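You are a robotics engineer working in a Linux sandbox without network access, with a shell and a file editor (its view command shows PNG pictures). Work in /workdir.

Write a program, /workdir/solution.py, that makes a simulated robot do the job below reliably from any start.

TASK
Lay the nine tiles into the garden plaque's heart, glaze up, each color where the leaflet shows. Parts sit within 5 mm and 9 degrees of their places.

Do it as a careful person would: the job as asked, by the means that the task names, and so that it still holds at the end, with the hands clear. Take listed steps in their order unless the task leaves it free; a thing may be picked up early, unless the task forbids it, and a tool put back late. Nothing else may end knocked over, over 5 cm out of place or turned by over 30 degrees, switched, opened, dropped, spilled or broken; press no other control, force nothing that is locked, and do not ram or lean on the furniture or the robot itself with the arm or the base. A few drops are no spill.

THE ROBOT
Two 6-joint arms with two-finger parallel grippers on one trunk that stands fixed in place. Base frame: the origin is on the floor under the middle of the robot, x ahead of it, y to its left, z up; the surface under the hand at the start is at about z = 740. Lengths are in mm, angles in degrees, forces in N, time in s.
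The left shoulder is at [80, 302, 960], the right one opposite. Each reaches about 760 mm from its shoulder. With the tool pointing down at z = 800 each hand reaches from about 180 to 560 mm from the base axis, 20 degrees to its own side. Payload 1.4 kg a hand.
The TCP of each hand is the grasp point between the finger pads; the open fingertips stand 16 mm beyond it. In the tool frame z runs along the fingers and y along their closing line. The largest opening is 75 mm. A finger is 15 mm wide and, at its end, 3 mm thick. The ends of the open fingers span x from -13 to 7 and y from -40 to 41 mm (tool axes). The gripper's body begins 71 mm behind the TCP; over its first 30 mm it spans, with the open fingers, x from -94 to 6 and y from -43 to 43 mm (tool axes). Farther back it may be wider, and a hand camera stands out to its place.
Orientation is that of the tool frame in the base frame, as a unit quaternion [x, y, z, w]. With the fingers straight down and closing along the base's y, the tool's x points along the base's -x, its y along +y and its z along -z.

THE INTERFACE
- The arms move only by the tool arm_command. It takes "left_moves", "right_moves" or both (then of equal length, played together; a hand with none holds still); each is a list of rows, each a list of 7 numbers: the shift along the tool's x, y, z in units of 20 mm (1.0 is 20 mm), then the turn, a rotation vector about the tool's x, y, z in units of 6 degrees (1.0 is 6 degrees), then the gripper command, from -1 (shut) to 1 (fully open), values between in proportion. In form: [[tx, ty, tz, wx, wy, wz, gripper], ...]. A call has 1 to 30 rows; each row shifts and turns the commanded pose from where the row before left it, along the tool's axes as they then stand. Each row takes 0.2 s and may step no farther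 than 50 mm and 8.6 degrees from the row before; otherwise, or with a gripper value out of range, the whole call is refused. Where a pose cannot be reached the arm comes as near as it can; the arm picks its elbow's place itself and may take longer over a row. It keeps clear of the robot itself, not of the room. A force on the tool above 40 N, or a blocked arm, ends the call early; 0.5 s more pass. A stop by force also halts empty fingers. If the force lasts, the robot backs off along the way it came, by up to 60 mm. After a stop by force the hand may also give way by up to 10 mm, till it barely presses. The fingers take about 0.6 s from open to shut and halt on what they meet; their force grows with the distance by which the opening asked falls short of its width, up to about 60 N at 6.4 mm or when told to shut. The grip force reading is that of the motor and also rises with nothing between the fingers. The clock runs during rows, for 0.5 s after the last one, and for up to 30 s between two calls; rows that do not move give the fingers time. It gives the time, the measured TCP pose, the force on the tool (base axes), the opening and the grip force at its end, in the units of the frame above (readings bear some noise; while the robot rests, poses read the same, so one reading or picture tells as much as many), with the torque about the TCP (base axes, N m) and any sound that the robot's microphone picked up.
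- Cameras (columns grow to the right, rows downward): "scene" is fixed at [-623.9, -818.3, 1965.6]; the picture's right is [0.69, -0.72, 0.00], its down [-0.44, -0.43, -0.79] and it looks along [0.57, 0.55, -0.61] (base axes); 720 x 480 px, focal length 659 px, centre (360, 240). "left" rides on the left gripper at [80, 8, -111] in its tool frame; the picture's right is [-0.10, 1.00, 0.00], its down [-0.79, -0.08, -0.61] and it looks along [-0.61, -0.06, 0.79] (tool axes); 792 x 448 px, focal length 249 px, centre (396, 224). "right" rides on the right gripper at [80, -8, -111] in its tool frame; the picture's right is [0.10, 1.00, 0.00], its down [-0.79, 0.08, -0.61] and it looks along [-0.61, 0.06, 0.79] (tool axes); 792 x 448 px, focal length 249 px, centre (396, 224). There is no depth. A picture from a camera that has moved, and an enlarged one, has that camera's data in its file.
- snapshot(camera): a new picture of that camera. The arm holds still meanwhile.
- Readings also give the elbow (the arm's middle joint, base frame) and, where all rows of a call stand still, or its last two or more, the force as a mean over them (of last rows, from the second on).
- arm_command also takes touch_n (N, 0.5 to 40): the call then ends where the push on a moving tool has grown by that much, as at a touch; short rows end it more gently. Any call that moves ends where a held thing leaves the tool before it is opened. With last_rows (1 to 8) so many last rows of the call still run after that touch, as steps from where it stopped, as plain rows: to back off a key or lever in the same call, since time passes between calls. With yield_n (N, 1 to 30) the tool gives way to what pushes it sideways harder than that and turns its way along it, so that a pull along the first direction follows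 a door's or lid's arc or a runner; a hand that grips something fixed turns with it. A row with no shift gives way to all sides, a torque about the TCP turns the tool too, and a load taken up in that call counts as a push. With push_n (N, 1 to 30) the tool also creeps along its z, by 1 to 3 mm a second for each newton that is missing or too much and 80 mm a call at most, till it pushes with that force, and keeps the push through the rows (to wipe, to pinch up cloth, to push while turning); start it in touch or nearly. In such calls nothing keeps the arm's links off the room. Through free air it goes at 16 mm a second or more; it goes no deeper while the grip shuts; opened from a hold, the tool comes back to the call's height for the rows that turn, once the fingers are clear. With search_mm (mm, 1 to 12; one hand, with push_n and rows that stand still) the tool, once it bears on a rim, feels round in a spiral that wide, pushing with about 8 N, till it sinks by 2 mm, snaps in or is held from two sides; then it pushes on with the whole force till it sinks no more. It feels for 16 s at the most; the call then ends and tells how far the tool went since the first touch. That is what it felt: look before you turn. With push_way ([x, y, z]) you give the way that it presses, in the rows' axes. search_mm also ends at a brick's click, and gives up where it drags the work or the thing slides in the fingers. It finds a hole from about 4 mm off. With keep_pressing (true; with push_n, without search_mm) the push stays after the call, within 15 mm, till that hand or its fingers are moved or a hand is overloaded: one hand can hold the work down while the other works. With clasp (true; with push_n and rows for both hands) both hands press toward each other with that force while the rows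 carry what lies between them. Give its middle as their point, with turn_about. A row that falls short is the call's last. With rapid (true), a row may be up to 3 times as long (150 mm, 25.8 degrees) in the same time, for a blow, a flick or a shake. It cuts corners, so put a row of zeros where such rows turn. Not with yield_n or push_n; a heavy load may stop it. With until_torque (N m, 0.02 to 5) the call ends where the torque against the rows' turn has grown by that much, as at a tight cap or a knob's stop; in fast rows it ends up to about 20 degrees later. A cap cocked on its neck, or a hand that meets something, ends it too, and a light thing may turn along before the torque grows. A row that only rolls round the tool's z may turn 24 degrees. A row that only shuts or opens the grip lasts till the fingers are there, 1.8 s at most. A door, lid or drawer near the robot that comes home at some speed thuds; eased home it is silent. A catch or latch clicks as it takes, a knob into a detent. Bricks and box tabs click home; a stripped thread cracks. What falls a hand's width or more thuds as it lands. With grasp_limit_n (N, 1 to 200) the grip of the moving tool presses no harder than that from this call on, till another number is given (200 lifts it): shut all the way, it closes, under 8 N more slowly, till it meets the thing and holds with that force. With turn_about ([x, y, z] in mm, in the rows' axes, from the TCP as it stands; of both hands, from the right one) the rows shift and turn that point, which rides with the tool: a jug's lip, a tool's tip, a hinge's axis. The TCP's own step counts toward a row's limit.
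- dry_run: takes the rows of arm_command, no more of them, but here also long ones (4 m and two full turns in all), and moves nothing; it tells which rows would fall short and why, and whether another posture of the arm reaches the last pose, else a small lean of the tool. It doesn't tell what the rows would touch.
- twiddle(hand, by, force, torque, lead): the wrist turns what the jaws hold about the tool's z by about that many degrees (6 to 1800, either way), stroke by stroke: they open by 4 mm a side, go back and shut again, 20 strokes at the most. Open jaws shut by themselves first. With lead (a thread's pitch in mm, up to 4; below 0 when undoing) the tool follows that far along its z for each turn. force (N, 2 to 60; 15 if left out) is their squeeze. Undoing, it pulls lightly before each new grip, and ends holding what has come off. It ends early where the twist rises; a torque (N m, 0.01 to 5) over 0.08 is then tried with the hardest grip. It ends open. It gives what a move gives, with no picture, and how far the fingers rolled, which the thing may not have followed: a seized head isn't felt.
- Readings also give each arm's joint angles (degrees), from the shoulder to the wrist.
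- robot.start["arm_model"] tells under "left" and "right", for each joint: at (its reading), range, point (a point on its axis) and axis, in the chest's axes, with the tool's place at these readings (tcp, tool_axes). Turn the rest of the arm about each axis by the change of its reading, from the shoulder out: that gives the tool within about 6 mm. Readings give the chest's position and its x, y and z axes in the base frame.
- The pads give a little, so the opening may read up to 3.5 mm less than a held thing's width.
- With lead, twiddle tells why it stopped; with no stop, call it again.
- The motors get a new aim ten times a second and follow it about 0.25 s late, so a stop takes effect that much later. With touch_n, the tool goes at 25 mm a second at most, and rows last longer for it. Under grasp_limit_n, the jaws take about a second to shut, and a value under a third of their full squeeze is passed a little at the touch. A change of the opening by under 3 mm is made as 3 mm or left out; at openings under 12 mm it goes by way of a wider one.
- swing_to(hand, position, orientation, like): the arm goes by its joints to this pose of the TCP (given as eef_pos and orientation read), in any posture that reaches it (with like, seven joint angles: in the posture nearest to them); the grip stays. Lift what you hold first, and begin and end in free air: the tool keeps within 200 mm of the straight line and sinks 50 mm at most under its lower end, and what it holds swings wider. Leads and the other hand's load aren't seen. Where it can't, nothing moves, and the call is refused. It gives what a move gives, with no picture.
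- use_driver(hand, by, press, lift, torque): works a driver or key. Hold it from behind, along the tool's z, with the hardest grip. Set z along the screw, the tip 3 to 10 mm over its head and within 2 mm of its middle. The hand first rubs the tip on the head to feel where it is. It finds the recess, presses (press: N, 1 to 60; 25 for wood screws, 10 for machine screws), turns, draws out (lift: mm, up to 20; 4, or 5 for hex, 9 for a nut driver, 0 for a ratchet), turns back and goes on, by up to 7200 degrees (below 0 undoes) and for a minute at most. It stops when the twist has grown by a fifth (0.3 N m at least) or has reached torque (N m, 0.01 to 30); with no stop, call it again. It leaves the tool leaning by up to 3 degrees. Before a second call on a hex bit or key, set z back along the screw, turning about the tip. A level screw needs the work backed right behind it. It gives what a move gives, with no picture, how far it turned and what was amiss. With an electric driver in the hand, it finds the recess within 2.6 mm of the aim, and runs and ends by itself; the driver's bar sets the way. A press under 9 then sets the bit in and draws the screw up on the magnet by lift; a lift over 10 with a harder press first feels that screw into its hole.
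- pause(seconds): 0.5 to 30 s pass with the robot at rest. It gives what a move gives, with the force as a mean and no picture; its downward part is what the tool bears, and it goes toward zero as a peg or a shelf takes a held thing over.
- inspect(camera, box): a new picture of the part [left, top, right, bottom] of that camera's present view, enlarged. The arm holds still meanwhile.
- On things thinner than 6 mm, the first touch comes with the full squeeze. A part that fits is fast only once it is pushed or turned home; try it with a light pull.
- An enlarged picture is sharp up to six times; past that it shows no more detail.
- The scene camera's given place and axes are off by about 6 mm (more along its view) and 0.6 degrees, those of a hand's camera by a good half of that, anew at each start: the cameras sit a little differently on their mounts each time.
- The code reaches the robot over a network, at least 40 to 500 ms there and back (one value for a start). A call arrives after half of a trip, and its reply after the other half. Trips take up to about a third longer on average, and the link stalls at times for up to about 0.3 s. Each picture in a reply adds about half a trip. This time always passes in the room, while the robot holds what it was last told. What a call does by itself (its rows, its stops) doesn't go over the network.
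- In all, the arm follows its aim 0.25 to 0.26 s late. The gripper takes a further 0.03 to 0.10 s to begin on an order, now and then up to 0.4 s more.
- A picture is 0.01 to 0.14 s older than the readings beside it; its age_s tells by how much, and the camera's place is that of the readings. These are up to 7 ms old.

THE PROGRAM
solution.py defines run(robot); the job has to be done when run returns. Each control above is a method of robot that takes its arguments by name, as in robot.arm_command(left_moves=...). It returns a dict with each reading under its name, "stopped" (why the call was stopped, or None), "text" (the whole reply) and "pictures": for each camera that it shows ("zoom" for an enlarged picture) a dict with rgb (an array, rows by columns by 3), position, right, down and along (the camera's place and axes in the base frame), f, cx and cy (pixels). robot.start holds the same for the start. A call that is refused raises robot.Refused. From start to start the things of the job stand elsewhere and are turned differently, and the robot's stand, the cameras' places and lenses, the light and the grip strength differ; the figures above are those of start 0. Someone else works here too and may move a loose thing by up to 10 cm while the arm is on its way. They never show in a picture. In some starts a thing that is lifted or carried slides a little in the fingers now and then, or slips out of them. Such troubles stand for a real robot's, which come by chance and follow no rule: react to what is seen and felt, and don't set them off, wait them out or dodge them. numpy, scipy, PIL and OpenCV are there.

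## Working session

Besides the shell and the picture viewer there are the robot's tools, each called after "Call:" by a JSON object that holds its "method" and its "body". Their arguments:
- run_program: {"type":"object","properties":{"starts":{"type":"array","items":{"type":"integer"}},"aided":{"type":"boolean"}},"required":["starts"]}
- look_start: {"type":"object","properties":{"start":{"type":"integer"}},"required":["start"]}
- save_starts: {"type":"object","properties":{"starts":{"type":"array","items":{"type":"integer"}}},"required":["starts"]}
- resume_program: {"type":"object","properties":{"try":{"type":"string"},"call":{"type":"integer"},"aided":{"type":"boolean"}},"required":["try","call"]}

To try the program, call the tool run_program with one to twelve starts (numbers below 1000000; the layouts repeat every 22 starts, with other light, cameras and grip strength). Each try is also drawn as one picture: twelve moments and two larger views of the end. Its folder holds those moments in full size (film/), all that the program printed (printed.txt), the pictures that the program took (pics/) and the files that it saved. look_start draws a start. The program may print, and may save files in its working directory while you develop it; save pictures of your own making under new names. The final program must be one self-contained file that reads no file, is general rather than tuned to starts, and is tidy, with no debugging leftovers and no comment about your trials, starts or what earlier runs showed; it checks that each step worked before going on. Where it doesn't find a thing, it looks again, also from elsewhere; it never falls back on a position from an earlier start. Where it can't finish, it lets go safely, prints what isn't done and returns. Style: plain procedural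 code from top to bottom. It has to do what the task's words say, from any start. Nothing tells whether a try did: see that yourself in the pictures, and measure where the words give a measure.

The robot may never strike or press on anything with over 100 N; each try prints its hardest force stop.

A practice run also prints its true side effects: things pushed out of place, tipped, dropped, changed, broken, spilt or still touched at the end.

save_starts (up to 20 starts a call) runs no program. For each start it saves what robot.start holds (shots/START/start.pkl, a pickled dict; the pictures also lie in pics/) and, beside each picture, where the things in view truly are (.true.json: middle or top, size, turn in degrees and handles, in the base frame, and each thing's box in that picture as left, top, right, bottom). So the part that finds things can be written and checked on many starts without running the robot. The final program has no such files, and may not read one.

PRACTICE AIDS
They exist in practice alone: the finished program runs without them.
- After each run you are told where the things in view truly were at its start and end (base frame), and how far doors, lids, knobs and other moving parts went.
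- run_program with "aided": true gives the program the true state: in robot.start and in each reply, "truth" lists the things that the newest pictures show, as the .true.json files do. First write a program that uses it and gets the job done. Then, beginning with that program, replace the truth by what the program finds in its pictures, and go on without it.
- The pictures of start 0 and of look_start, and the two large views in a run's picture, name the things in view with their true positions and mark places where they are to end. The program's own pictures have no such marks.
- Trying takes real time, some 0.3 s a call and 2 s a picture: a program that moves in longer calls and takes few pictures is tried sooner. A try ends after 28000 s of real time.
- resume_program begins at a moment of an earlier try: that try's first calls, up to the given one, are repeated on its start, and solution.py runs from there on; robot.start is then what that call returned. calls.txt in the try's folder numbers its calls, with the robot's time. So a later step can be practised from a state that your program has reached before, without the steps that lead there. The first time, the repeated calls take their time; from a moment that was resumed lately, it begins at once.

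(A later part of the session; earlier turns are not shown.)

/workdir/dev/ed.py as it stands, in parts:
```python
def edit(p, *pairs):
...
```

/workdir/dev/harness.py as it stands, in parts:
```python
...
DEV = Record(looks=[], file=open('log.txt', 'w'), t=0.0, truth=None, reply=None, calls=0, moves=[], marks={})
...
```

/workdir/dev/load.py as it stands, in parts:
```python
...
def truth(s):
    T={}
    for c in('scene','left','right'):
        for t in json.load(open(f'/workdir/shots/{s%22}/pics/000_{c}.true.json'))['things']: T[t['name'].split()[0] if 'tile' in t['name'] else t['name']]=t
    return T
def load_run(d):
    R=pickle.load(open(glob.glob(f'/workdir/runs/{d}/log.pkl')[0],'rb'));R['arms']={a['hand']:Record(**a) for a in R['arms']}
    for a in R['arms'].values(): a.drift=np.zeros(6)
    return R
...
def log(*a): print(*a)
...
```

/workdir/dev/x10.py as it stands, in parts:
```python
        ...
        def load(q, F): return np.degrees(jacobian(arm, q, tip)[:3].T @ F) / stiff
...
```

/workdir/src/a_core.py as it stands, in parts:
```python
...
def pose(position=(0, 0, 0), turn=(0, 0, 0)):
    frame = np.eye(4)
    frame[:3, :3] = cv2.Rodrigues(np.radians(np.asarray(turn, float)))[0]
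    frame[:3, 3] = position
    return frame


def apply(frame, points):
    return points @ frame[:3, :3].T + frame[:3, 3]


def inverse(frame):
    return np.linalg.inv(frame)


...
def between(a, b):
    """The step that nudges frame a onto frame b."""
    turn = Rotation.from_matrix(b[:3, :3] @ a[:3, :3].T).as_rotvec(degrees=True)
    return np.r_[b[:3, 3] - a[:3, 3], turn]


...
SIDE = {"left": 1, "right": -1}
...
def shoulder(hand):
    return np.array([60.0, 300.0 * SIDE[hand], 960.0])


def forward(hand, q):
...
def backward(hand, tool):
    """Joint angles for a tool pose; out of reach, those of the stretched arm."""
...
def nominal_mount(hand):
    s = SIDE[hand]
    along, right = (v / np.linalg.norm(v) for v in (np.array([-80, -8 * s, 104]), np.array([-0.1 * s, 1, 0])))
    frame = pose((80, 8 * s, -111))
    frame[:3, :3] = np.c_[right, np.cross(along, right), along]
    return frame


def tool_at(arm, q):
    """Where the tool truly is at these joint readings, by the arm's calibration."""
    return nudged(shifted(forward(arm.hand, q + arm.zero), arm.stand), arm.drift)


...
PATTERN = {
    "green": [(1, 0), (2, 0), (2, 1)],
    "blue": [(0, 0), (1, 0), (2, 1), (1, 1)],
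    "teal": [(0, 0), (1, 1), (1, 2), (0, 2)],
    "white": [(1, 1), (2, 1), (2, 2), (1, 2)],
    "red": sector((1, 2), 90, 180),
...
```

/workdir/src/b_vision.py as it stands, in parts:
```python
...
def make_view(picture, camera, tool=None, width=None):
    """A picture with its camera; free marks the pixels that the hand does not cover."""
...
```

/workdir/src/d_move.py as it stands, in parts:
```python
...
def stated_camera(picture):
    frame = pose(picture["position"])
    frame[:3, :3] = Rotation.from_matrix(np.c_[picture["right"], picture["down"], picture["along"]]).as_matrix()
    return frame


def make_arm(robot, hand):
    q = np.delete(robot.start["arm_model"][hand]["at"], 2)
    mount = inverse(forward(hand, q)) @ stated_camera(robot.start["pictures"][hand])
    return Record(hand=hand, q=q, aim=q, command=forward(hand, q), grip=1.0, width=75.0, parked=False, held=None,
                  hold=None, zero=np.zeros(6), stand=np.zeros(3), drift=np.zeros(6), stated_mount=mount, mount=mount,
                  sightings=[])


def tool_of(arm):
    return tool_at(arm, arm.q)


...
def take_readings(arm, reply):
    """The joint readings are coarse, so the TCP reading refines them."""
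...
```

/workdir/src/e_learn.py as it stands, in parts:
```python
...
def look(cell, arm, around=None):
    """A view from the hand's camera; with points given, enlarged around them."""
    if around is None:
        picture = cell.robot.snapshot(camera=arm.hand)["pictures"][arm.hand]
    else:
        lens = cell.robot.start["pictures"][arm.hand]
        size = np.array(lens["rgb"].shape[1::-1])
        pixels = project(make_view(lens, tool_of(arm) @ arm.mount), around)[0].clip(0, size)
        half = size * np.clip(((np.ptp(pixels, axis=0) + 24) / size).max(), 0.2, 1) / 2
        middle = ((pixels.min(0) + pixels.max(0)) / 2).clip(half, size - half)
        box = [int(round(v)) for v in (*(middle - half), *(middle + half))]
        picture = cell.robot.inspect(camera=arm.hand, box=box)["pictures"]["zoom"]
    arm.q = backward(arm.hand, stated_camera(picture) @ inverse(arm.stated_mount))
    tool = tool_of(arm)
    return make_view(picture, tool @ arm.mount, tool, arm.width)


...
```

```bash
cd /workdir; cat src/i_work.py src/j_main.py; echo ------; cat dev/harness.py dev/build.sh dev/sum.sh dev/seg.sh dev/load.py dev/ed.py dev/t14.py
```

```text
# ---------------------------------------------------------------- handling the tiles

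SQUEEZE = 45.0
HOVER = 30.0
CARRY = 52.0
EMPTY = 12.0


def come_down(cell, arm, goal, hold):
    """Line up a frame that rides on the tool above the goal and lower it there."""
    trim(cell, arm, goal, hold, 1.5, np.inf)
    hoist(cell, arm, goal, hold)
    log('  down', between(tool_of(arm) @ hold, goal), 'lead', arm.aim - arm.q)


def confirm(cell, arm, tile, reach):
    """Make sure that the tile still lies within reach mm of its pose."""
    known = tile.pose
    tile.lost = locate(cell, arm, tile, SLIGHT_TURN, 1.6 * reach) < SEEN
    if tile.lost or np.abs(between(known, tile.pose)).max() > reach:
        raise Setback(f"the {tile.name} tile is not where it was seen")


def reach_down(cell, arm, tile, tip, opening):
    """Bring the fingertips, so far open, to a frame given in the tile's own, watching the tile on the way."""
    tool = tile.pose @ tip @ inverse(FINGERTIP)
    fly(cell, arm, shifted(tool, (SAFE - tool[2, 3]) * UP))
    confirm(cell, arm, tile, 15)
    arm.grip = opening / 37.5 - 1
    travel(cell, arm, shifted(tile.pose @ tip @ inverse(FINGERTIP), HOVER * UP))
    confirm(cell, arm, tile, 8)
    come_down(cell, arm, tile.pose @ tip, FINGERTIP)
    if tool[2, 2] < -np.cos(np.radians(44)):
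        confirm(cell, arm, tile, 6)
    trim(cell, arm, tile.pose @ tip, FINGERTIP, 1.5, 1.2)
    miss = between(tool_of(arm) @ FINGERTIP, tile.pose @ tip)
    log('  at rest', miss, 'lead', arm.aim - arm.q)
    if np.abs(miss[:3]).max() > 2.5:
        raise Setback(f"the fingers did not come to rest at the {tile.name} tile")


def let_go(cell, arm):
    """Open the fingers a little and draw them straight up."""
    set_fingers(cell, arm, arm.width + 14)
    arm.held = None
    rise(cell, arm, SAFE)


def lift(cell, arm):
    bottom = apply(tool_of(arm) @ arm.hold, arm.held.corners)[:, 2].min()
    rise(cell, arm, tool_of(arm)[2, 3] + TABLE + CARRY - bottom)
    if arm.width < EMPTY:
        raise Setback(f"the {arm.held.name} tile slipped out of the fingers")


def take(cell, tile, way):
    """Pinch the tile by the top of its sides and lift it."""
    arm, grip = way.arm, way.grip
    reach_down(cell, arm, tile, way.tool @ FINGERTIP, grip.opening)
    set_fingers(cell, arm, 0, grasp_limit_n=SQUEEZE)
    log('  closed', arm.width, round(grip.width, 1), DEV.reply[arm.hand + '_grasp_force'], between(tool_of(arm) @ FINGERTIP, tile.pose @ way.tool @ FINGERTIP))
    shallow = (tool_of(arm) @ FINGERTIP - tile.pose @ way.tool @ FINGERTIP)[2, 3] > 3
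    if shallow or not (EMPTY if grip.rough else grip.width - 5) < arm.width < grip.width + 3 + 5 * grip.rough:
        tile.lost = True
        let_go(cell, arm)
        raise Setback(f"the fingers did not close on the {tile.name} tile")
    arm.held, arm.hold, tile.laid, tile.nudges = tile, inverse(tool_of(arm)) @ tile.pose, False, 0
    arm.hold[1, 3] -= apply(arm.hold, grip.point)[1]
    lift(cell, arm)


def release(cell, arm, frame, turns):
    """Let go of the tile, which should come to lie in the frame, and see how it does lie."""
    tile = arm.held
    tile.pose, tile.lost = frame, True
    let_go(cell, arm)
    tile.lost = locate(cell, arm, tile, turns, 15) < SEEN


def set_down(cell, arm, stop):
    """Put the held tile down on the table."""
    arm.drift = np.zeros(6)
    travel(cell, arm, shifted(stop, CARRY * UP) @ inverse(arm.hold))
    hoist(cell, arm, shifted(stop, -3 * UP), arm.hold)
    log('  set down', between(tool_of(arm) @ arm.hold, stop))
    release(cell, arm, flattened(tool_of(arm) @ arm.hold, TABLE), ANY_TURN)


def as_held(arm, turn=0):
    """The way that the arm holds its tile, taken as turned so much, and as the fingers are once it is let go."""
    return Record(arm=arm, tool=inverse(arm.hold @ pose(turn=(0, 0, turn))), hand=hand_points(arm.width + 10), cost=0)


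def hover_over_place(cell, arm):
    """Carry the held tile over its place, level, and see how it and the plaque lie."""
    tile = arm.held
    for _ in range(4):
        place, heights = place_of(cell, tile), obstacles(cell, tile)
        cost, turn = min((awkwardness(as_held(arm, turn), shifted(place, (RELEASE + 8) * UP), heights), turn)
                         for turn in tile.turns)
        if cost == np.inf:
            break
        above, arm.hold = shifted(place, (RELEASE + HOVER + 5) * UP), arm.hold @ pose(turn=(0, 0, turn))
        travel(cell, arm, above @ inverse(arm.hold))
        see_held(cell, arm, 6)
        see_plaque(cell, arm)
        if np.abs(between(tile.pose, above)[3:]).max() < 3:
            return
    raise Setback(f"the {tile.name} tile does not come level over its place")


def lower_into_place(cell, arm):
    """Lower the held tile beside its neighbours and move it over its place; tells whether it came to rest there."""
    tile, way = arm.held, as_held(arm)
    entry, seat = seats(cell, tile)
    height = max(RELEASE, 2.5 - clearance(obstacles(cell, tile), apply(seat @ way.tool, way.hand)))
    entry, seat = shifted(entry, height * UP), shifted(seat, height * UP)
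    come_down(cell, arm, entry, arm.hold)
    trim(cell, arm, entry, arm.hold, 2.5, 1.5)
    for _ in range(7):
        see_held(cell, arm, 3)
        see_plaque(cell, arm)
        miss = between(tile.pose, seat)
        log('  miss', miss, 'lead', arm.aim - arm.q, 'height %.1f' % height)
        if np.hypot(*miss[3:5]) > 5.5:
            break
        if np.hypot(*miss[:2]) < 0.9 and abs(miss[5]) < 1.2 and miss[2] > -3.5:
            return True
        if miss[2] < -3:
            trim(cell, arm, entry, arm.hold, 1.5, 1.5)
        trim(cell, arm, seat, arm.hold, 0.7, 1.5)
    return False


def lay(cell, arm):
    """Lay the held tile in its place."""
    tile, arm.drift = arm.held, np.zeros(6)
    for _ in range(2):
        hover_over_place(cell, arm)
        if lower_into_place(cell, arm):
            release(cell, arm, flattened(tile.pose, TABLE + FLOOR), SLIGHT_TURN)
            return
        lift(cell, arm)
    raise Setback(f"the {tile.name} tile did not come to rest over its place")


def nudge(cell, tile, push):
    """Push the tile a little way with the side of the shut fingers."""
    arm, stroke = push.arm, (push.end - push.start)[:3, 3]
    tile.nudges += 1
    reach_down(cell, arm, tile, inverse(tile.pose) @ push.start, 0)
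    for share in np.linspace(0, 1, int(np.linalg.norm(stroke) / 5) + 2)[1:]:
        trim(cell, arm, shifted(push.start, share * stroke), FINGERTIP, 0.6 if share == 1 else 2, 2, rounds=5)
        log('  pushed', between(tool_of(arm) @ FINGERTIP, shifted(push.start, share * stroke))[:3], 'lead', arm.aim - arm.q)
    trim(cell, arm, shifted(push.end, -4 * direction(bearing(stroke))), FINGERTIP, 2, np.inf, rounds=3)
    tile.lost = True
    rise(cell, arm, SAFE)
    tile.lost = locate(cell, arm, tile, range(-30, 31, 5), 15) < SEEN


def clear_hand(cell, arm):
    """After a setback, put down what the hand still holds, and raise it."""
    take_readings(arm, cell.robot.pause(seconds=0.6))
    for _ in range(3):
        with suppress(Setback):
            if arm.held and arm.width > EMPTY:
                lift(cell, arm)
                way, heights = as_held(arm), obstacles(cell, arm.held)
                stops = [stop for stop in free_stops(heights) if awkwardness(way, shifted(stop, 9 * UP), heights) < np.inf]
                here = flattened(tool_of(arm) @ arm.hold, TABLE + FLOOR + THICK)
                set_down(cell, arm, min(stops, key=lambda stop: strain(arm, stop @ way.tool)
                                        + np.linalg.norm(between(here, stop)) / 100, default=here))
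    if arm.held:
        arm.held.pose, arm.held.lost = flattened(tool_of(arm) @ arm.hold, TABLE), True
        let_go(cell, arm)
    rise(cell, arm, SAFE)


# ---------------------------------------------------------------- the job

def get_bearings(cell):
    """Calibrate both arms on the plaque, find the tiles and chart the table."""
    for _ in range(3):
        for arm in cell.arms:
            arm.sightings = []
        for arm in cell.arms:
            calibrate(cell, arm)
            survey(cell, arm)
        log('cal', [(len(arm.sightings), arm.zero, arm.stand) for arm in cell.arms], 'worst', adjust(cell), cell.plaque.pose[:3, 3], bearing(cell.plaque.pose[:3, 0]))
        if adjust(cell) < 12:
            views = survey_views(cell)
            for tile in cell.tiles:
                spot_tile(tile, views)
            chart(cell, views)
            return
        cell.survey.clear()
    raise Setback("the sightings of the plaque do not agree")


def misfit(cell, tile):
    """How far the tile is from its place, as a share of the 5 mm and 9 degrees that are allowed."""
    if tile.lost:
        return np.inf
    miss = between(turned_like(tile, tile.pose, cell.plaque.pose), place_of(cell, tile))
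    return max((np.hypot(*miss[:2]) + abs(miss[5]) / 8) / 5, abs(miss[5]) / 9)


def in_place(cell, tile):
    return tile.laid and misfit(cell, tile) < (0.7 if tile.nudges < 3 else 0.9)


def advance(cell, tile):
    """Take one step that brings the tile nearer to its place; tells whether there was one."""
    if cell.plaque.lost or tile.lost:
        tile.steps += 1
        if cell.plaque.lost:
            regain_plaque(cell)
        else:
            find_again(cell, tile)
        return True
    near = misfit(cell, tile) < 3.5
    push = plan_push(cell, tile, seats(cell, tile)[1]) if near else None
    way, stop = (None, None) if push and tile.nudges < 3 else plan_move(cell, tile)
    log('PLAN', tile.name, way and (way.arm.hand, way.grip.heading, way.lean, 'rough' * way.grip.rough, 'direct' if stop is None else (stop[:2, 3], round(bearing(stop[:3, 0])))), push and ('push', push.arm.hand, round(push.cost, 1), (push.end - push.start)[:2, 3], 'z %.1f' % push.start[2, 3], 'lean %.0f' % np.degrees(np.arccos(-push.start[2, 2]))))
    tile.steps += bool(way or push)
    if way:
        take(cell, tile, way)
        if stop is None:
            lay(cell, way.arm)
        else:
            set_down(cell, way.arm, stop)
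    elif push:
        nudge(cell, tile, push)
    return bool(way or push)


def attempt(cell, step, *arguments):
    """Run a step; after a setback, clear the hands. Gives the step's result, or True if it is worth another try."""
    try:
        return step(cell, *arguments)
    except (Setback, cell.robot.Refused) as setback:
        log('SETBACK', setback)
        for arm in sorted(cell.arms, key=lambda arm: arm.parked):
            with suppress(Setback, cell.robot.Refused):
                clear_hand(cell, arm)
        return True


def inspect_mosaic(cell):
    """Look the laid tiles over from above."""
    if cell.plaque.lost:
        regain_plaque(cell)
    arm = look_down(cell, cell.plaque.pose[:3, 3])
    for tile in cell.tiles:
        if tile.laid:
            tile.lost = locate(cell, arm, tile, SLIGHT_TURN, 8) < SEEN


def lay_mosaic(cell):
    """Always work on the first tile in the leaflet's order that is not in its place and for which there is a way."""
    for tile in cell.tiles:
        if tile.lost:
            attempt(cell, find_again, tile)
    for _ in range(4):
        while any(attempt(cell, advance, tile) for tile in cell.tiles if not in_place(cell, tile) and tile.steps < 14):
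            pass
        attempt(cell, inspect_mosaic)
        if all(in_place(cell, tile) for tile in cell.tiles):
            return


def run(robot):
    cell = Record(robot=robot, arms=[make_arm(robot, hand) for hand in SIDE], plaque=make_plaque(), survey=[],
                  tiles=[make_tile(name) for name in PATTERN], charted=np.zeros(np.array(MAP_SHAPE) // 4, bool))
    log('begin', begin(cell))
    try:
        get_bearings(cell)
        lay_mosaic(cell)
    except (Setback, robot.Refused) as setback:
        print(f"Stopped: {setback}.")
    for arm in sorted(cell.arms, key=lambda arm: arm.parked):
        attempt(cell, park, arm)
    missing = [tile.name for tile in cell.tiles if not (tile.laid and misfit(cell, tile) < 1)]
    print(f"Not done: these tiles are not in their places: {', '.join(missing)}." if missing
          else "All nine tiles lie in their places.")
------


# ==== dev harness
import pickle, time, traceback, copy
np.set_printoptions(precision=2, suppress=True, linewidth=200)
DEV = Record(looks=[], file=open('log.txt', 'w'), t=0.0, truth=None, reply=None, calls=0, moves=[], marks={})
def log(*a):
    print('%6.1f' % DEV.t, *a, file=DEV.file, flush=True)
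class Spy:
    def __init__(self, robot):
        self.r, self.start, self.Refused = robot, robot.start, robot.Refused
    def __getattr__(self, name):
        def call(**kw):
            reply = getattr(self.r, name)(**kw)
            DEV.calls += 1
            DEV.t = reply.get('time_s', DEV.t)
            if reply.get('truth') is not None: DEV.truth = reply['truth']
            if name == 'arm_command':
                DEV.reply = reply
                extra = [l for l in reply['text'].split('\n') if not l.startswith(('left_', 'right_', 'chest', 'time_s')) and 'joints allow' not in l and 'stops so far' not in l]
                if reply['stopped'] or extra: log('TEXT', reply['stopped'], extra)
            return reply
        return call
_look, _send = look, send
def send(cell, arm, aims, **kw):
    q, aim = arm.q, arm.aim
    _send(cell, arm, aims, **kw)
    DEV.moves.append(dict(t=DEV.t, call=DEV.calls, hand=arm.hand, q0=q, aim0=aim, q=arm.q, aim=arm.aim, n=len(aims), width=arm.width, force=DEV.reply[arm.hand + '_ft_force'], by=traceback.extract_stack()[-2].name + '/' + traceback.extract_stack()[-3].name))
def look(cell, arm, around=None):
    view = _look(cell, arm, around)
    DEV.looks.append(dict(t=DEV.t, call=DEV.calls, hand=arm.hand, q=arm.q.copy(), width=arm.width, f=view.f, centre=view.centre, camera=view.camera,
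        mount=arm.mount, png=cv2.imencode('.jpg', view.image.astype(np.uint8)[..., ::-1], [cv2.IMWRITE_JPEG_QUALITY, 98, cv2.IMWRITE_JPEG_SAMPLING_FACTOR, cv2.IMWRITE_JPEG_SAMPLING_FACTOR_444])[1], jpg=True, truth=DEV.truth, view=view,
        poses={b.name: b.pose for b in [cell.plaque, *cell.tiles]}, laid=[t.name for t in cell.tiles if t.laid], held=arm.held and arm.held.name, hold=arm.hold))
    if len(DEV.looks) > 1 and 'view' in DEV.looks[-2]:
        DEV.looks[-2].update(fitted=DEV.looks[-2].pop('view').camera)
    log('look', len(DEV.looks) - 1, arm.hand, 'f=%d' % view.f, 'call', DEV.calls)
    return view
def dump(cell):
    if DEV.looks and 'view' in DEV.looks[-1]: DEV.looks[-1].update(fitted=DEV.looks[-1].pop('view').camera)
    pickle.dump(dict(looks=DEV.looks, moves=DEV.moves, marks=DEV.marks, arms=[vars(a) for a in cell.arms], poses={b.name: b.pose for b in [cell.plaque, *cell.tiles]}), open('log.pkl', 'wb'))
def mark(cell, name):
    DEV.marks[DEV.calls] = copy.deepcopy(dict(arms=cell.arms, plaque=cell.plaque, tiles=cell.tiles, charted=cell.charted, lenses={h: {k: v for k, v in p.items()} for h, p in cell.robot.start['pictures'].items()} if not DEV.marks else None))
    log('MARK', name, 'call', DEV.calls, 'cpu %.0f' % time.process_time())
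def begin(cell):
    cell.robot = Spy(cell.robot); DEV.cell = cell
def resumed(robot, run, call):
    marks = pickle.load(open('/workdir/runs/%s/log.pkl' % run, 'rb'))['marks']
    robot = Spy(robot); robot.start = dict(pictures=marks[min(marks)]['lenses']); DEV.calls = call
    m = marks[call]
    DEV.cell = Record(robot=robot, arms=m['arms'], plaque=m['plaque'], tiles=m['tiles'], survey=[], charted=m['charted'])
    return DEV.cell
LIMIT = 1500
_advance, _run = advance, run
def advance(cell, tile):
    mark(cell, tile.name)
    assert DEV.t < LIMIT, 'dev time limit'
    return _advance(cell, tile)
def run(robot):
    try:
        _run(robot)
    except Exception:
        log(traceback.format_exc()); print('EXC', traceback.format_exc()[-300:])
    log('END cpu %.0f' % time.process_time())
    dump(DEV.cell)
#!/bin/bash
cd /workdir && cat src/[a-w]_*.py dev/harness.py dev/$1.py > solution.py && python3 -m py_compile solution.py
#!/bin/bash
# sum.sh run [t0]
grep -E "PLAN|SETBACK|REGAIN" /workdir/runs/$1/log.txt | awk -v a=${2:-0} '$1>=a' | sed 's/array//g; s/np.float64//g; s/  */ /g; s/; the commanded pose.*//; s/[][(),'"'"']//g; s/ None$//; s/PLAN //; s/SETBACK the/!!/; s/ tile / /; s/stopped short: stopped in//; s/  */ /g; s/\.0 / /g' | cut -c1-${W:-95} | paste -sd'|' | fold -w 4000
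#!/bin/bash
# seg.sh run t0 t1 [exclude]
awk -v a=$2 -v b=$3 '$1>=a && $1<=b' /workdir/runs/$1/log.txt | grep -v " look \|MARK\|${4:-zzzz}" | sed 's/array//g; s/np.float64//g; s/  */ /g; s/\[ /[/g; s/ \]/]/g' | cut -c1-${W:-170}
import glob,pickle,json,time,sys,os
for _f in sorted(glob.glob('/workdir/src/[a-w]_*.py')): exec(compile(open(_f).read(),_f,'exec'),globals())
np.set_printoptions(precision=2,suppress=True,linewidth=190)
def camera_of(p):
    out = np.eye(4)
    out[:3] = np.c_[p["right"], p["down"], p["along"], p["position"]]
    out[:3, :3] = Rotation.from_matrix(out[:3, :3]).as_matrix()
    return out
def draw(view, bodies, name=None, scale=2, others=None):
    im = cv2.resize(view.image.astype(np.uint8), None, fx=scale, fy=scale, interpolation=cv2.INTER_CUBIC)
    bodies=[b for b in bodies if b.pose is not None]
    for body in bodies:
        rows = visible_edges(view, body, [b for b in (others or bodies) if b.name!='fingers'])
        if not len(rows): continue
        _, pixels, normal, _ = edge_geometry(view, body.pose, rows)
        offset, weight = find_edges(view, pixels, normal, 3)
        for u, o, w in zip(pixels, offset, weight):
            cv2.circle(im, tuple(((u + .5) * scale).astype(int)), 1, (0, 255, 0) if abs(o) < 1.2 and w > .3 else (255, 0, 0), -1)
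    if name: save(im,name)
    return im
def save(im,name): cv2.imwrite('/workdir/tmp/' + name + '.png', np.ascontiguousarray(im[..., ::-1]))
def sheet(ims,cols,name):
    ims=list(ims);ims+=[ims[0]*0]*(-len(ims)%cols)
    save(np.vstack([np.hstack(ims[i:i+cols]) for i in range(0,len(ims),cols)]),name)
def truth(s):
    T={}
    for c in('scene','left','right'):
        for t in json.load(open(f'/workdir/shots/{s%22}/pics/000_{c}.true.json'))['things']: T[t['name'].split()[0] if 'tile' in t['name'] else t['name']]=t
    return T
def load_run(d):
    R=pickle.load(open(glob.glob(f'/workdir/runs/{d}/log.pkl')[0],'rb'));R['arms']={a['hand']:Record(**a) for a in R['arms']}
    for a in R['arms'].values(): a.drift=np.zeros(6)
    return R
def view_of(R,i,final=True):
    e=R['looks'][i];arm=R['arms'][e['hand']]
    cam=tool_at(arm,e['q'])@arm.mount if final else e['camera']
    return make_view(dict(rgb=cv2.imdecode(e['png'],1)[...,::-1] if e.get('jpg') else cv2.imdecode(e['png'],1),f=e['f'],cx=e['centre'][0]+.5,cy=e['centre'][1]+.5),cam,cam@inverse(arm.mount if final else e['mount']),e['width'])

def log(*a): print(*a)
def scene_at(R,i,after=True):
    """view, plaque, tiles as fitted after look i"""
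    v=view_of(R,i,False);e=R['looks'][i]
    if after: v.camera=e['fitted']
    P=(R['looks'][i+1]['poses'] if i+1<len(R['looks']) else R['poses']) if after else e['poses']
    B=[make_plaque()]+[make_tile(n) for n in PATTERN]
    for b in B: b.pose=P[b.name]; b.laid=b.name in e['laid']
    if e['held'] and after:
        n=R['looks'][min(i+1,len(R['looks'])-1)]
        for b in B:
            if b.name==e['held']: b.pose=v.camera@inverse(e['mount'])@(n['hold'] if n['hand']==e['hand'] else e['hold'])
    return v,B
def show(run,ids,cols=2,marks=True):
    R=load_run(run);ims=[]
    for i in ids:
        v,B=scene_at(R,i);im=draw(v,B if marks else [],scale=1)
        im=np.ascontiguousarray(cv2.resize(im,(792,448))[::-1,::-1]);cv2.putText(im,str(i),(5,25),0,.8,(255,255,0),2);ims.append(im)
    sheet(ims,cols,'a')
def moves(run,t0,t1):
    R=load_run(run)
    for m in R['moves']:
        if t0<=m['t']<=t1:
            a=R['arms'][m['hand']];a.drift=np.zeros(6)
            print('%.1f %-18s n%2d'%(m['t'],m['by'][:18],m['n']),'z %.1f aimz %.1f'%(tool_at(a,m['q'])[2,3],tool_at(a,m['aim'])[2,3]),'dq',m['q']-m['q0'],'lead',m['aim']-m['q'],'F',np.array(m['force']))
    print(m['q'])
def edit(p, *pairs):
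    p='/workdir/'+p; s=open(p).read()
    for a,b in pairs:
        if isinstance(a,tuple):
            i=s.index(a[0]); j=s.index(a[1],i) if a[1] else len(s); s=s[:i]+b+s[j:]
        else:
            assert a in s,(p,a); s=s.replace(a,b)
    open(p,'w').write(s)
exec(open('load.py').read())
def true_cell(s,dx=0):
    T=truth(s)
    arms=[Record(hand=h,zero=np.zeros(6),stand=np.array([-dx,0,0.]),drift=np.zeros(6)) for h in SIDE]
    cell=Record(arms=arms,plaque=make_plaque(),tiles=[make_tile(n) for n in PATTERN],charted=np.ones(np.array(MAP_SHAPE)//4,np.uint8))
    cell.charted[:15]=0
    cell.plaque.pose=pose((*(T['garden plaque']['centre'][:2] if 'garden plaque' in T else {3:(565,-50),5:(515,50),11:(515,100)}.get(s%22,(515,-50))),740),(0,0,-45))
    for t in cell.tiles:
        if t.name in T:
            t.pose=pose((*T[t.name]['centre'][:2],747.5),(0,0,T[t.name]['yaw']))
            t.pose=t.pose@pose(np.r_[-(t.outline.min(0)+t.outline.max(0))/2,0])
    for n,t in T.items():
        if 'jar' in n: cv2.fillPoly(cell.charted,[map_cells(arc(t['centre'][:2],35,0,350,10))[:,::-1].copy()//4],0)
    cell.charted=cell.charted>0
    return cell
if __name__=='__main__':
    dx=float(sys.argv[1])
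    for s in map(int,sys.argv[2:]):
        cell=true_cell(s,dx);out=[];t0=time.time()
        for t in cell.tiles:
            o=t.name[:2]+':'
            for k in range(3):
                way,stop=plan_move(cell,t)
                if way is None: o+='NONE%d'%min(np.hypot(*(t.pose[:3,3]-shoulder(h))[:2]) for h in SIDE);break
                o+='%s%d'%(way.arm.hand[0].upper(),way.lean)+('~%.1f'%way.grip.cost if way.grip.rough else '')
                if stop is None: break
                o+='>';t.pose=stop
            t.pose=cell.plaque.pose@t.place;out.append(o)
        print(s,' '.join(out),'%.0fs'%(time.time()-t0),flush=True)
```

View /workdir/start0/pics/000_scene.png

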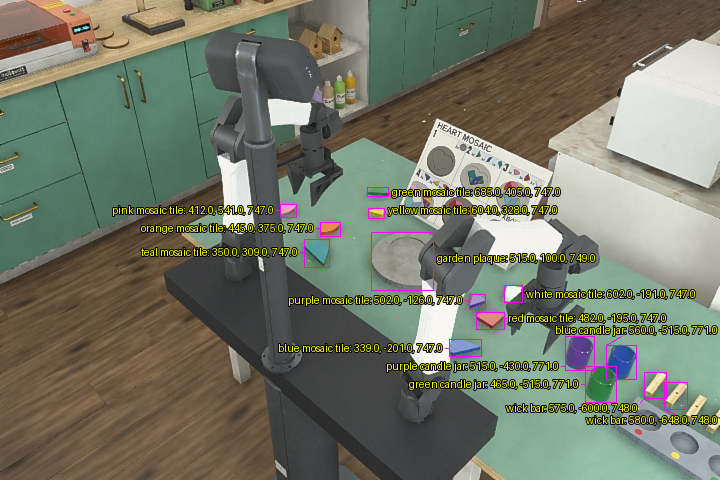

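```bash
cd /workdir; cat start0/pics/000_right.json; echo; python3 - <<'E'
import pickle,numpy as np
s=pickle.load(open('shots/0/start.pkl','rb'))
print({k:(v if k not in('pictures','text') else None) for k,v in s.items()})
for k,p in s['pictures'].items(): print(k,{a:b for a,b in p.items() if a!='rgb'})
E
ls runs/025_start0 runs/025_start0/pics | head -30; head -40 runs/025_start0/calls.txt | cut -c1-250
```

```text
{"position": [222.7, -398.8, 1067.8], "right": [-0.0912, 0.9957, -0.0113], "down": [0.7925, 0.0794, 0.6048], "along": [0.6031, 0.0462, -0.7964], "f": 248.9, "cx": 396.0, "cy": 224.0, "age_s": 0.044}
{'stopped': None, 'text': None, 'time_s': 0.0, 'left_eef_pos': [315.0, 330.4, 957.0], 'left_orientation': [0.007, 1.0, 0.0, -0.011], 'left_ft_force': [-0.9, -0.7, 0.4], 'left_ft_torque': [0.01, 0.01, 0.01], 'left_gripper_width': 75.0, 'left_grasp_force': 0.0, 'left_joint angles': [-5.6, 7.6, 0.0, 101.9, 71.8, 90.1, -6.4], 'left_elbow': [115.1, 304.9, 1222.0], 'right_eef_pos': [303.1, -393.7, 955.2], 'right_orientation': [0.003, 1.0, -0.007, -0.003], 'right_ft_force': [-0.6, -0.4, 0.4], 'right_ft_torque': [-0.01, 0.0, 0.02], 'right_gripper_width': 75.0, 'right_grasp_force': 0.1, 'right_joint angles': [-17.7, 6.9, 0.0, 102.9, 70.3, 90.8, -17.3], 'right_elbow': [109.0, -315.9, 1222.0], 'chest position': [-0.1, -0.0, 960.0], 'chest axes': [[1.0, 0.0, 0.0], [0.0, 1.0, 0.0], [0.0, 0.0, 1.0]], 'pictures': None, 'arm_model': {'left': {'at': [-5.65, 7.62, 0.0, 101.89, 71.77, 90.14, -6.4], 'range': [[-148.0, 173.0], [-88.0, 118.0], [0.0, 0.0], [2.0, 175.0], [-88.0, 88.0], [2.0, 178.0], [-118.0, 118.0]], 'point': [[60.0, 300.0, -40.9], [79.9, 301.9, 0.0], [79.9, 301.9, 0.0], [114.7, 305.4, 261.7], [364.5, 330.1, 236.4], [402.1, 333.8, 161.5], [362.0, 329.9, 127.1]], 'axis':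 [[0.0, 0.0, -1.0], [-0.0984, 0.9951, 0.0], [0.0, 0.0, 0.0], [-0.0984, 0.9951, 0.0], [-0.0984, 0.9951, 0.0], [0.9949, 0.0984, -0.0224], [0.0226, -0.0002, 0.9997]], 'slides': [False, False, False, False, False, False, False], 'tcp': [315.1, 330.6, -2.9], 'tool_axes': [[-0.9997, 0.0131, 0.0226], [0.0131, 0.9999, -0.0001], [-0.0226, 0.0002, -0.9997]]}, 'right': {'at': [-17.65, 6.94, 0.0, 102.95, 70.28, 90.85, -17.3], 'range': [[-148.0, 173.0], [-88.0, 118.0], [0.0, 0.0], [2.0, 175.0], [-88.0, 88.0], [2.0, 178.0], [-118.0, 118.0]], 'point': [[60.0, -300.0, -40.9], [79.1, -306.0, 0.0], [79.1, -306.0, 0.0], [109.5, -315.7, 262.1], [348.5, -391.8, 235.1], [385.9, -403.7, 161.0], [348.0, -392.2, 125.8]], 'axis': [[0.0, 0.0, 1.0], [0.3032, 0.9529, 0.0], [0.0, 0.0, 0.0], [0.3032, 0.9529, 0.0], [0.3032, 0.9529, 0.0], [-0.9529, 0.3032, 0.0029], [-0.0073, -0.0132, -0.9999]], 'slides': [False, False, False, False, False, False, False], 'tcp': [303.0, -393.7, -4.8], 'tool_axes': [[-1.0, 0.0061, 0.0072], [0.006, 0.9999, -0.0132], [-0.0073, -0.0132, -0.9999]]}}}
scene {'position': array([-623.9, -818.3, 1965.6]), 'right': array([ 0.6946, -0.7194,  0.    ]), 'down': array([-0.4422, -0.427 , -0.7887]), 'along': array([ 0.5674,  0.5479, -0.6147]), 'f': 659.4, 'cx': 360.0, 'cy': 240.0, 'age_s': 0.079}
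right {'position': array([ 222.7, -398.8, 1067.8]), 'right': array([-0.0912,  0.9957, -0.0113]), 'down': array([0.7925, 0.0794, 0.6048]), 'along': array([ 0.6031,  0.0462, -0.7964]), 'f': 248.9, 'cx': 396.0, 'cy': 224.0, 'age_s': 0.044}
left {'position': array([ 237.4,  339.1, 1070.3]), 'right': array([ 0.1107,  0.9939, -0.0012]), 'down': array([ 0.7999, -0.0885,  0.5935]), 'along': array([ 0.5897, -0.0667, -0.8048]), 'f': 248.9, 'cx': 396.0, 'cy': 224.0, 'age_s': 0.026}
runs/025_start0:
calls.txt
film
film.png
log.pkl
log.txt
pics
printed.txt
solution.py

runs/025_start0/pics:
000_left.json
000_left.png
000_right.json
000_right.png
000_scene.json
000_scene.png
001_zoom.json
001_zoom.png
006_left.json
006_left.png
010_left.json
010_left.png
014_left.json
014_left.png
018_left.json
018_left.png
023_left.json
023_left.png
027_left.json
1 0.3 s inspect
2 4.3 s arm_command
3 9.7 s arm_command
4 10.5 s swing_to
5 10.7 s snapshot
6 16.5 s arm_command
7 17.3 s swing_to
8 17.5 s snapshot
9 24.6 s arm_command
10 25.5 s swing_to
11 25.7 s snapshot
12 32.6 s arm_command
13 33.5 s swing_to
14 33.7 s snapshot
15 38.0 s arm_command
16 41.5 s arm_command
17 42.4 s swing_to
18 42.6 s snapshot
19 50.2 s arm_command
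20 51.1 s swing_to
21 51.2 s snapshot
22 56.2 s arm_command
23 57.1 s swing_to
24 57.3 s snapshot
25 63.7 s arm_command
26 64.5 s swing_to
27 64.7 s snapshot
28 68.2 s arm_command
29 69.1 s swing_to
30 69.3 s snapshot
31 75.1 s arm_command
32 75.9 s swing_to
33 76.1 s snapshot
34 76.4 s inspect
35 81.7 s arm_command
36 86.5 s arm_command
37 90.9 s arm_command
38 95.5 s arm_command
39 96.3 s swing_to
40 96.5 s snapshot
```

```bash
cd /workdir/dev; cat > t35.py <<'E'
exec(open('load.py').read())
for s in range(0,22,3):
    st=pickle.load(open(f'/workdir/shots/{s}/start.pkl','rb'))
    for h in SIDE:
        m=st['arm_model'][h];q=np.delete(m['at'],2);F=forward(h,q)
        T=pose(st[h+'_eef_pos']);T[:3,:3]=Rotation.from_quat(st[h+'_orientation']).as_matrix()
        mount=inverse(F)@stated_camera(st['pictures'][h])
        print(s,h,q,'tcp-fwd (tool axes)',between(np.eye(4),inverse(F)@T),'mount',mount[:3,3],between(nominal_mount(h),mount)[3:])
E
python3 t35.py
```

```text
0 left [ -5.65   7.62 101.89  71.77  90.14  -6.4 ] tcp-fwd (tool axes) [ 0.12 -0.18  0.15  0.   -0.03  0.05] mount [  80.35    7.5  -111.37] [-0.06  0.01 -0.1 ]
0 right [-17.65   6.94 102.95  70.28  90.85 -17.3 ] tcp-fwd (tool axes) [-0.08 -0.06 -0.03  0.04 -0.07 -0.  ] mount [  81.1    -7.14 -111.96] [-0.07  0.01  0.13]
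3 left [-31.17   5.4   90.11  84.2   90.64 -30.81] tcp-fwd (tool axes) [ 0.04 -0.16  0.2   0.01  0.03  0.02] mount [  79.95    8.11 -111.6 ] [-0.11 -0.03 -0.07]
3 right [-35.03   5.17 104.72  70.05  90.88 -34.9 ] tcp-fwd (tool axes) [-0.03  0.03 -0.24 -0.07  0.   -0.02] mount [  81.44   -8.94 -111.89] [-0.11 -0.03  0.17]
6 left [-52.46  21.82  83.55  74.03  90.88 -52.17] tcp-fwd (tool axes) [ 0.02  0.19 -0.21 -0.02  0.01 -0.05] mount [  80.53    8.48 -111.82] [ 0.06 -0.07 -0.02]
6 right [45.53 19.71 86.2  73.71 89.54 45.21] tcp-fwd (tool axes) [ 0.03 -0.01  0.03  0.02  0.05 -0.02] mount [  79.8    -8.8  -111.99] [ 0.06 -0.08  0.2 ]
9 left [-25.98   5.81 104.05  70.13  90.29 -25.85] tcp-fwd (tool axes) [-0.06 -0.01 -0.06 -0.08 -0.    0.02] mount [  79.75    7.78 -111.37] [ 0.06 -0.13 -0.09]
9 right [12.31  8.27 88.51 82.8  89.5  12.11] tcp-fwd (tool axes) [-0.13  0.12 -0.01  0.   -0.04 -0.03] mount [  81.3    -8.36 -112.04] [ 0.06 -0.11  0.13]
12 left [11.22 15.5  91.79 72.52 90.4  11.09] tcp-fwd (tool axes) [ 0.08  0.12 -0.13  0.01 -0.08 -0.02] mount [  79.88    7.83 -111.75] [ 0.02 -0.07 -0.13]
12 right [-28.99   5.97 103.71  70.03  90.87 -28.34] tcp-fwd (tool axes) [ 0.01 -0.1   0.1   0.01  0.07 -0.08] mount [  81.25   -8.5  -112.16] [ 0.03 -0.05  0.1 ]
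15 left [-36.48   5.09  97.29  77.32  90.64 -36.2 ] tcp-fwd (tool axes) [ 0.08  0.23  0.16  0.01 -0.02  0.05] mount [  80.71    7.68 -111.27] [ 0.09 -0.04 -0.2 ]
15 right [30.04 13.72 94.01 72.1  90.08 29.73] tcp-fwd (tool axes) [-0.01  0.16 -0.14  0.02 -0.04 -0.03] mount [  79.96   -7.18 -111.8 ] [ 0.1  -0.05  0.03]
18 left [-26.06  24.72  79.83  74.52  90.8  -25.91] tcp-fwd (tool axes) [ 0.    0.03  0.11 -0.02  0.03  0.04] mount [  80.14    8.13 -111.24] [-0.01  0.03 -0.23]
18 right [ 8.65 14.2  93.57 72.05 89.57  8.5 ] tcp-fwd (tool axes) [ 0.22 -0.02  0.02 -0.01 -0.    0.04] mount [  80.12   -8.63 -111.72] [-0.05  0.03 -0.  ]
21 left [-37.21   5.05  92.12  82.21  90.93 -37.07] tcp-fwd (tool axes) [ 0.04  0.01  0.21 -0.03  0.05  0.03] mount [  80.85    8.08 -111.26] [-0.01  0.01 -0.09]
21 right [-28.99   5.33  94.41  79.87  90.91 -28.78] tcp-fwd (tool axes) [-0.01  0.07  0.14  0.05  0.02  0.02] mount [  79.46   -7.56 -112.01] [-0.02 -0.    0.14]
```

```bash
cd /workdir/dev; nproc; python3 - <<'E'
from ed import edit
edit('src/e_learn.py',
 ('''        picture = cell.robot.snapshot(camera=arm.hand)["pictures"][arm.hand]
''','''        reply = cell.robot.snapshot(camera=arm.hand)
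'''),
 ('''        picture = cell.robot.inspect(camera=arm.hand, box=box)["pictures"]["zoom"]
    arm.q = backward(arm.hand, stated_camera(picture) @ inverse(arm.stated_mount))
    tool = tool_of(arm)
    return make_view(picture, tool @ arm.mount, tool, arm.width)
''','''        reply = cell.robot.inspect(camera=arm.hand, box=box)
    take_readings(arm, reply)
    tool = tool_of(arm)
    return make_view(reply["pictures"][arm.hand if around is None else "zoom"], tool @ arm.mount, tool, arm.width)
'''))
edit('src/d_move.py',('''drift=np.zeros(6), stated_mount=mount, mount=mount,
                  sightings=[])''','''drift=np.zeros(6), mount=mount, sightings=[])'''))
E
cat > x14.py <<'E'
def run(robot):
    for f in (lambda: robot.snapshot(camera='left'), lambda: robot.inspect(camera='left', box=[0,0,200,113])):
        r=f(); print({k:v for k,v in r.items() if k not in ('pictures',)})
E
./build.sh x14; grep -n nominal_mount ../src/*.py
python3 - <<'E'
exec(open('load.py').read())
for s in range(22):
    T=truth(s);o=[]
    for n in PATTERN:
        if n in T:
            c=np.array(T[n]['centre'][:2]);d=min(np.hypot(*(c-shoulder(h)[:2])) for h in SIDE)
            if d>590:o.append('%s(%d,%d)y%d d=%d'%(n,*c,T[n]['yaw'],d))
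        else:o.append(n+'?')
    print(s,*o)
E
```

```text
2
../src/a_core.py:102:def nominal_mount(hand):
0 green(685,405)y87 d=633
1
2 green(646,65)y-9 d=631
3 white(760,-371)y59 d=703 yellow(752,206)y-123 d=698
4
5 white(637,-167)y-44 d=592
6 yellow(700,442)y-159 d=655 orange(640,537)y39 d=626
7
8
9 white(698,-328)y177 d=638 purple(708,-430)y-40 d=660
10 green(622,102)y-87 d=595
11 green(640,410)y96 d=590 white(662,-85)y22 d=639
12 green(650,214)y179 d=596 purple(651,-246)y-137 d=593
13 green(720,125)y129 d=682
14 white(661,-321)y-85 d=601
15 yellow(635,451)y123 d=594
16 green(650,82)y54 d=628 red(649,-366)y-144 d=592
17 green(721,204)y-102 d=667 pink(724,319)y101 d=664
18 pink(663,286)y-43 d=603
19 yellow(648,206)y176 d=595
20 purple(659,-281)y-47 d=599 yellow(639,114)y142 d=608
21 purple(658,-325)y-72 d=598
```

Call:
{"method": "run_program", "body": {"starts": [0]}}

```text
start 0: the program ran to its end; ended at 1 s after 2 calls; force stops 0; side effects: none; picture: runs/026_start0/film.png
truly, at the start (base frame, mm): teal mosaic tile middle [350.0, 309.0, 747.0], turned -9.0 degrees; orange mosaic tile middle [445.0, 375.0, 747.0], turned -142.0 degrees; green mosaic tile middle [685.0, 405.0, 747.0], turned 87.0 degrees; yellow mosaic tile middle [604.0, 328.0, 747.0], turned -25.0 degrees; pink mosaic tile middle [412.0, 541.0, 747.0], turned -139.0 degrees; blue mosaic tile middle [339.0, -201.0, 747.0], turned -73.0 degrees; red mosaic tile middle [482.0, -195.0, 747.0], turned -89.0 degrees; purple mosaic tile middle [502.0, -126.0, 747.0], turned 70.0 degrees; white mosaic tile middle [602.0, -191.0, 747.0], turned -65.0 degrees; green candle jar middle [465.0, -515.0, 771.0], turned -90.0 degrees; purple candle jar middle [515.0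, -430.0, 771.0], turned -90.0 degrees; blue candle jar middle [560.0, -515.0, 771.0], turned -90.0 degrees; garden plaque middle [515.0, 100.0, 749.0], turned -90.0 degrees; wick bar middle [575.0, -600.0, 748.0], turned 2.0 degrees; wick bar middle [580.0, -648.0, 748.0], turned -1.0 degrees
truly, at the end (base frame, mm): teal mosaic tile middle [350.0, 309.0, 747.0], turned -9.0 degrees; orange mosaic tile middle [445.0, 375.0, 747.0], turned -142.0 degrees; green mosaic tile middle [685.0, 405.0, 747.0], turned 87.0 degrees; yellow mosaic tile middle [604.0, 328.0, 747.0], turned -25.0 degrees; pink mosaic tile middle [412.0, 541.0, 747.0], turned -139.0 degrees; blue mosaic tile middle [339.0, -201.0, 747.0], turned -73.0 degrees; red mosaic tile middle [482.0, -195.0, 747.0], turned -89.0 degrees; purple mosaic tile middle [502.0, -126.0, 747.0], turned 70.0 degrees; white mosaic tile middle [602.0, -191.0, 747.0], turned -65.0 degrees; green candle jar middle [465.0, -515.0, 771.0], turned -90.0 degrees; purple candle jar middle [515.0, -430.0, 771.0], turned -90.0 degrees; blue candle jar middle [560.0, -515.0, 771.0], turned -90.0 degrees; garden plaque middle [515.0, 100.0, 749.0], turned -90.0 degrees; wick bar middle [575.0, -600.0, 748.0], turned 2.0 degrees; wick bar middle [580.0, -648.0, 748.0], turned -1.0 degrees
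{'stopped': None, 'text': 'taken', 'taken': ''}
{'stopped': None, 'text': '3.96 times; it has an f, cx and cy of its own', '3.96 times; it has an f, cx and cy of its own': ''}
```

```bash
cd /workdir/dev; cat > t36.py <<'E'
exec(open('load.py').read())
for run in ['025_start0','025_start10']:
    R=load_run(run)
    mv={m['call']:m for m in R['moves']}
    for h in SIDE:
        a=R['arms'][h];A=[];B=[];rot=[]
        for e in R['looks']:
            if e['hand']==h and e['call']-1 in mv and mv[e['call']-1]['hand']==h:
                F=forward(h,mv[e['call']-1]['q']);C=forward(h,e['q'])@a.stated_mount
                N=F@nominal_mount(h)
                A.append(np.c_[F[:3,:3],np.eye(3)]);B.append((C-N)[:3,3]);rot.append(between(np.eye(4),inverse(N)@C)[3:])
        A=np.vstack(A);B=np.concatenate(B)
        for nm,c in (('tool',slice(0,3)),('base',slice(3,6)),('both',slice(0,6))):
            x=np.linalg.lstsq(A[:,c],B,rcond=None)[0];print(run,h,len(B)//3,nm,x,'rms',(A[:,c]@x-B).reshape(-1,3).std(0))
        print('  rot',np.mean(rot,0),np.std(rot,0))
E
python3 t36.py
```

```text
025_start0 left 85 tool [ 0.07 -0.4  -0.29] rms [0.26 0.25 0.18]
025_start0 left 85 base [-0.27 -0.38  0.29] rms [0.2  0.32 0.18]
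025_start0 left 85 both [ 0.34 -0.15 -0.01 -0.03 -0.42  0.41] rms [0.17 0.21 0.17]
  rot [ 0.01  0.06 -0.08] [0.04 0.04 0.06]
025_start0 right 27 tool [-0.11  1.07 -0.74] rms [0.59 0.23 0.19]
025_start0 right 27 base [-0.9   0.83  0.81] rms [0.14 0.21 0.2 ]
025_start0 right 27 both [ 0.48  0.13  0.21 -0.63  0.84  1.23] rms [0.12 0.15 0.17]
  rot [-0.04 -0.08  0.18] [0.04 0.03 0.03]
025_start10 left 12 tool [-0.16 -0.31 -0.08] rms [0.2  0.19 0.21]
025_start10 left 12 base [-0.19 -0.3   0.22] rms [0.16 0.15 0.19]
025_start10 left 12 both [ 0.45 -0.09  0.07  0.07 -0.48  0.52] rms [0.16 0.15 0.11]
  rot [ 0.02  0.02 -0.08] [0.02 0.02 0.05]
025_start10 right 66 tool [ 0.41  0.82 -1.02] rms [0.4  0.46 0.14]
025_start10 right 66 base [-1.04  0.72  0.94] rms [0.19 0.27 0.15]
025_start10 right 66 both [ 0.39  0.14  0.05 -0.76  0.72  1.09] rms [0.12 0.16 0.14]
  rot [-0.03 -0.1   0.16] [0.05 0.04 0.04]
```

```bash
cd /workdir/dev; python3 - <<'E'
from ed import edit
edit('src/e_learn.py',
 ('''        reply = cell.robot.snapshot(camera=arm.hand)
''','''        picture = cell.robot.snapshot(camera=arm.hand)["pictures"][arm.hand]
'''),
 ('''        reply = cell.robot.inspect(camera=arm.hand, box=box)
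    take_readings(arm, reply)
    tool = tool_of(arm)
    return make_view(reply["pictures"][arm.hand if around is None else "zoom"], tool @ arm.mount, tool, arm.width)
''','''        picture = cell.robot.inspect(camera=arm.hand, box=box)["pictures"]["zoom"]
    tool = tool_of(arm)
    return make_view(picture, tool @ arm.mount, tool, arm.width)
'''))
s=open('/workdir/src/a_core.py').read()
i=s.index('def nominal_mount');j=s.index('def tool_at')
open('load.py','a').write('\n'+s[i:j])
open('/workdir/src/a_core.py','w').write(s[:i]+s[j:])
edit('dev/harness.py',("            if name == 'arm_command':","""            if name in ('snapshot', 'inspect'):
                arm = next(a for a in DEV.cell.arms if a.hand == kw['camera'])
                C, F = stated_camera(list(reply['pictures'].values())[0]), forward(arm.hand, arm.q)
                off = C[:3, 3] - apply(F, np.array([80.4, 8 * SIDE[arm.hand], -111]))
                off = off - DEV.off.setdefault(arm.hand, off)
                if np.abs(off).max() > 0.9: log('   CREEP', off)
            if name == 'arm_command':"""),("moves=[], marks={})","moves=[], marks={}, off={})"))
E
ls ../shots
```

```text
0
1
10
11
12
13
14
15
16
17
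18
19
2
20
21
3
4
5
6
7
8
9
```

Call:
{"method": "save_starts", "body": {"starts": [25,47,69,91,35,57,39]}}

```text
shots/25: start.pkl, pics/000_scene.true.json, pics/000_right.true.json, pics/000_left.true.json
shots/47: start.pkl, pics/000_scene.true.json, pics/000_right.true.json, pics/000_left.true.json
shots/69: start.pkl, pics/000_scene.true.json, pics/000_right.true.json, pics/000_left.true.json
shots/91: start.pkl, pics/000_scene.true.json, pics/000_right.true.json, pics/000_left.true.json
shots/35: start.pkl, pics/000_scene.true.json, pics/000_right.true.json, pics/000_left.true.json
shots/57: start.pkl, pics/000_scene.true.json, pics/000_right.true.json, pics/000_left.true.json
shots/39: start.pkl, pics/000_scene.true.json, pics/000_right.true.json, pics/000_left.true.json
```

```bash
cd /workdir/dev; python3 - <<'E'
import json,pickle
for s in (3,25,47,69,91,13,35,57,17,39):
    T={}
    for c in('scene','left','right'):
        for t in json.load(open(f'/workdir/shots/{s}/pics/000_{c}.true.json'))['things']: T[t['name']]=t
    st=pickle.load(open(f'/workdir/shots/{s}/start.pkl','rb'))
    print(s,[(n.split()[0],t['centre'],t['yaw']) for n,t in T.items() if n.split()[0] in('yellow','white','garden','green') and 'jar' not in n], st['chest position'], st['left_eef_pos'])
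E
```

```text
3 [('green', [321.0, 184.0, 747.0], -86.0), ('yellow', [752.0, 206.0, 747.0], -123.0), ('white', [760.0, -371.0, 747.0], 59.0)] [-0.0, 0.2, 960.0] [268.0, 454.2, 1018.6]
25 [('green', [321.0, 184.0, 747.0], -86.0), ('yellow', [752.0, 206.0, 747.0], -123.0), ('white', [760.0, -371.0, 747.0], 59.0), ('garden', [565.0, -50.0, 749.0], -90.0)] [-0.0, -0.1, 959.9] [270.3, 458.0, 990.7]
47 [('green', [321.0, 184.0, 747.0], -86.0), ('yellow', [752.0, 206.0, 747.0], -123.0), ('white', [760.0, -371.0, 747.0], 59.0)] [-0.1, 0.0, 959.9] [269.7, 456.5, 956.6]
69 [('green', [321.0, 184.0, 747.0], -86.0), ('yellow', [752.0, 206.0, 747.0], -123.0), ('white', [760.0, -371.0, 747.0], 59.0), ('garden', [565.0, -50.0, 749.0], -90.0)] [-0.1, 0.1, 960.1] [269.4, 456.3, 956.4]
91 [('green', [321.0, 184.0, 747.0], -86.0), ('yellow', [752.0, 206.0, 747.0], -123.0), ('white', [760.0, -371.0, 747.0], 59.0), ('garden', [565.0, -50.0, 749.0], -90.0)] [0.1, 0.0, 960.0] [268.0, 454.7, 992.0]
13 [('green', [720.0, 125.0, 747.0], 129.0), ('yellow', [593.0, 206.0, 747.0], -105.0), ('white', [563.0, -490.0, 747.0], -20.0), ('garden', [515.0, -100.0, 749.0], -90.0)] [0.1, -0.1, 959.9] [284.3, 428.1, 976.7]
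35 [('green', [720.0, 125.0, 747.0], 129.0), ('yellow', [593.0, 206.0, 747.0], -105.0), ('white', [563.0, -490.0, 747.0], -20.0), ('garden', [515.0, -100.0, 749.0], -90.0)] [-0.1, 0.2, 960.0] [284.9, 428.1, 955.1]
57 [('green', [720.0, 125.0, 747.0], 129.0), ('yellow', [593.0, 206.0, 747.0], -105.0), ('white', [563.0, -490.0, 747.0], -20.0)] [0.1, -0.1, 960.1] [286.5, 428.5, 1014.8]
17 [('green', [721.0, 204.0, 747.0], -102.0), ('yellow', [443.0, 241.0, 747.0], -91.0), ('white', [353.0, -390.0, 747.0], 59.0), ('garden', [515.0, -50.0, 749.0], -90.0)] [-0.1, -0.0, 960.1] [265.1, 455.5, 956.6]
39 [('green', [721.0, 204.0, 747.0], -102.0), ('yellow', [443.0, 241.0, 747.0], -91.0), ('white', [353.0, -390.0, 747.0], 59.0), ('garden', [515.0, -50.0, 749.0], -90.0)] [-0.1, -0.0, 959.8] [267.2, 453.9, 1007.0]
```

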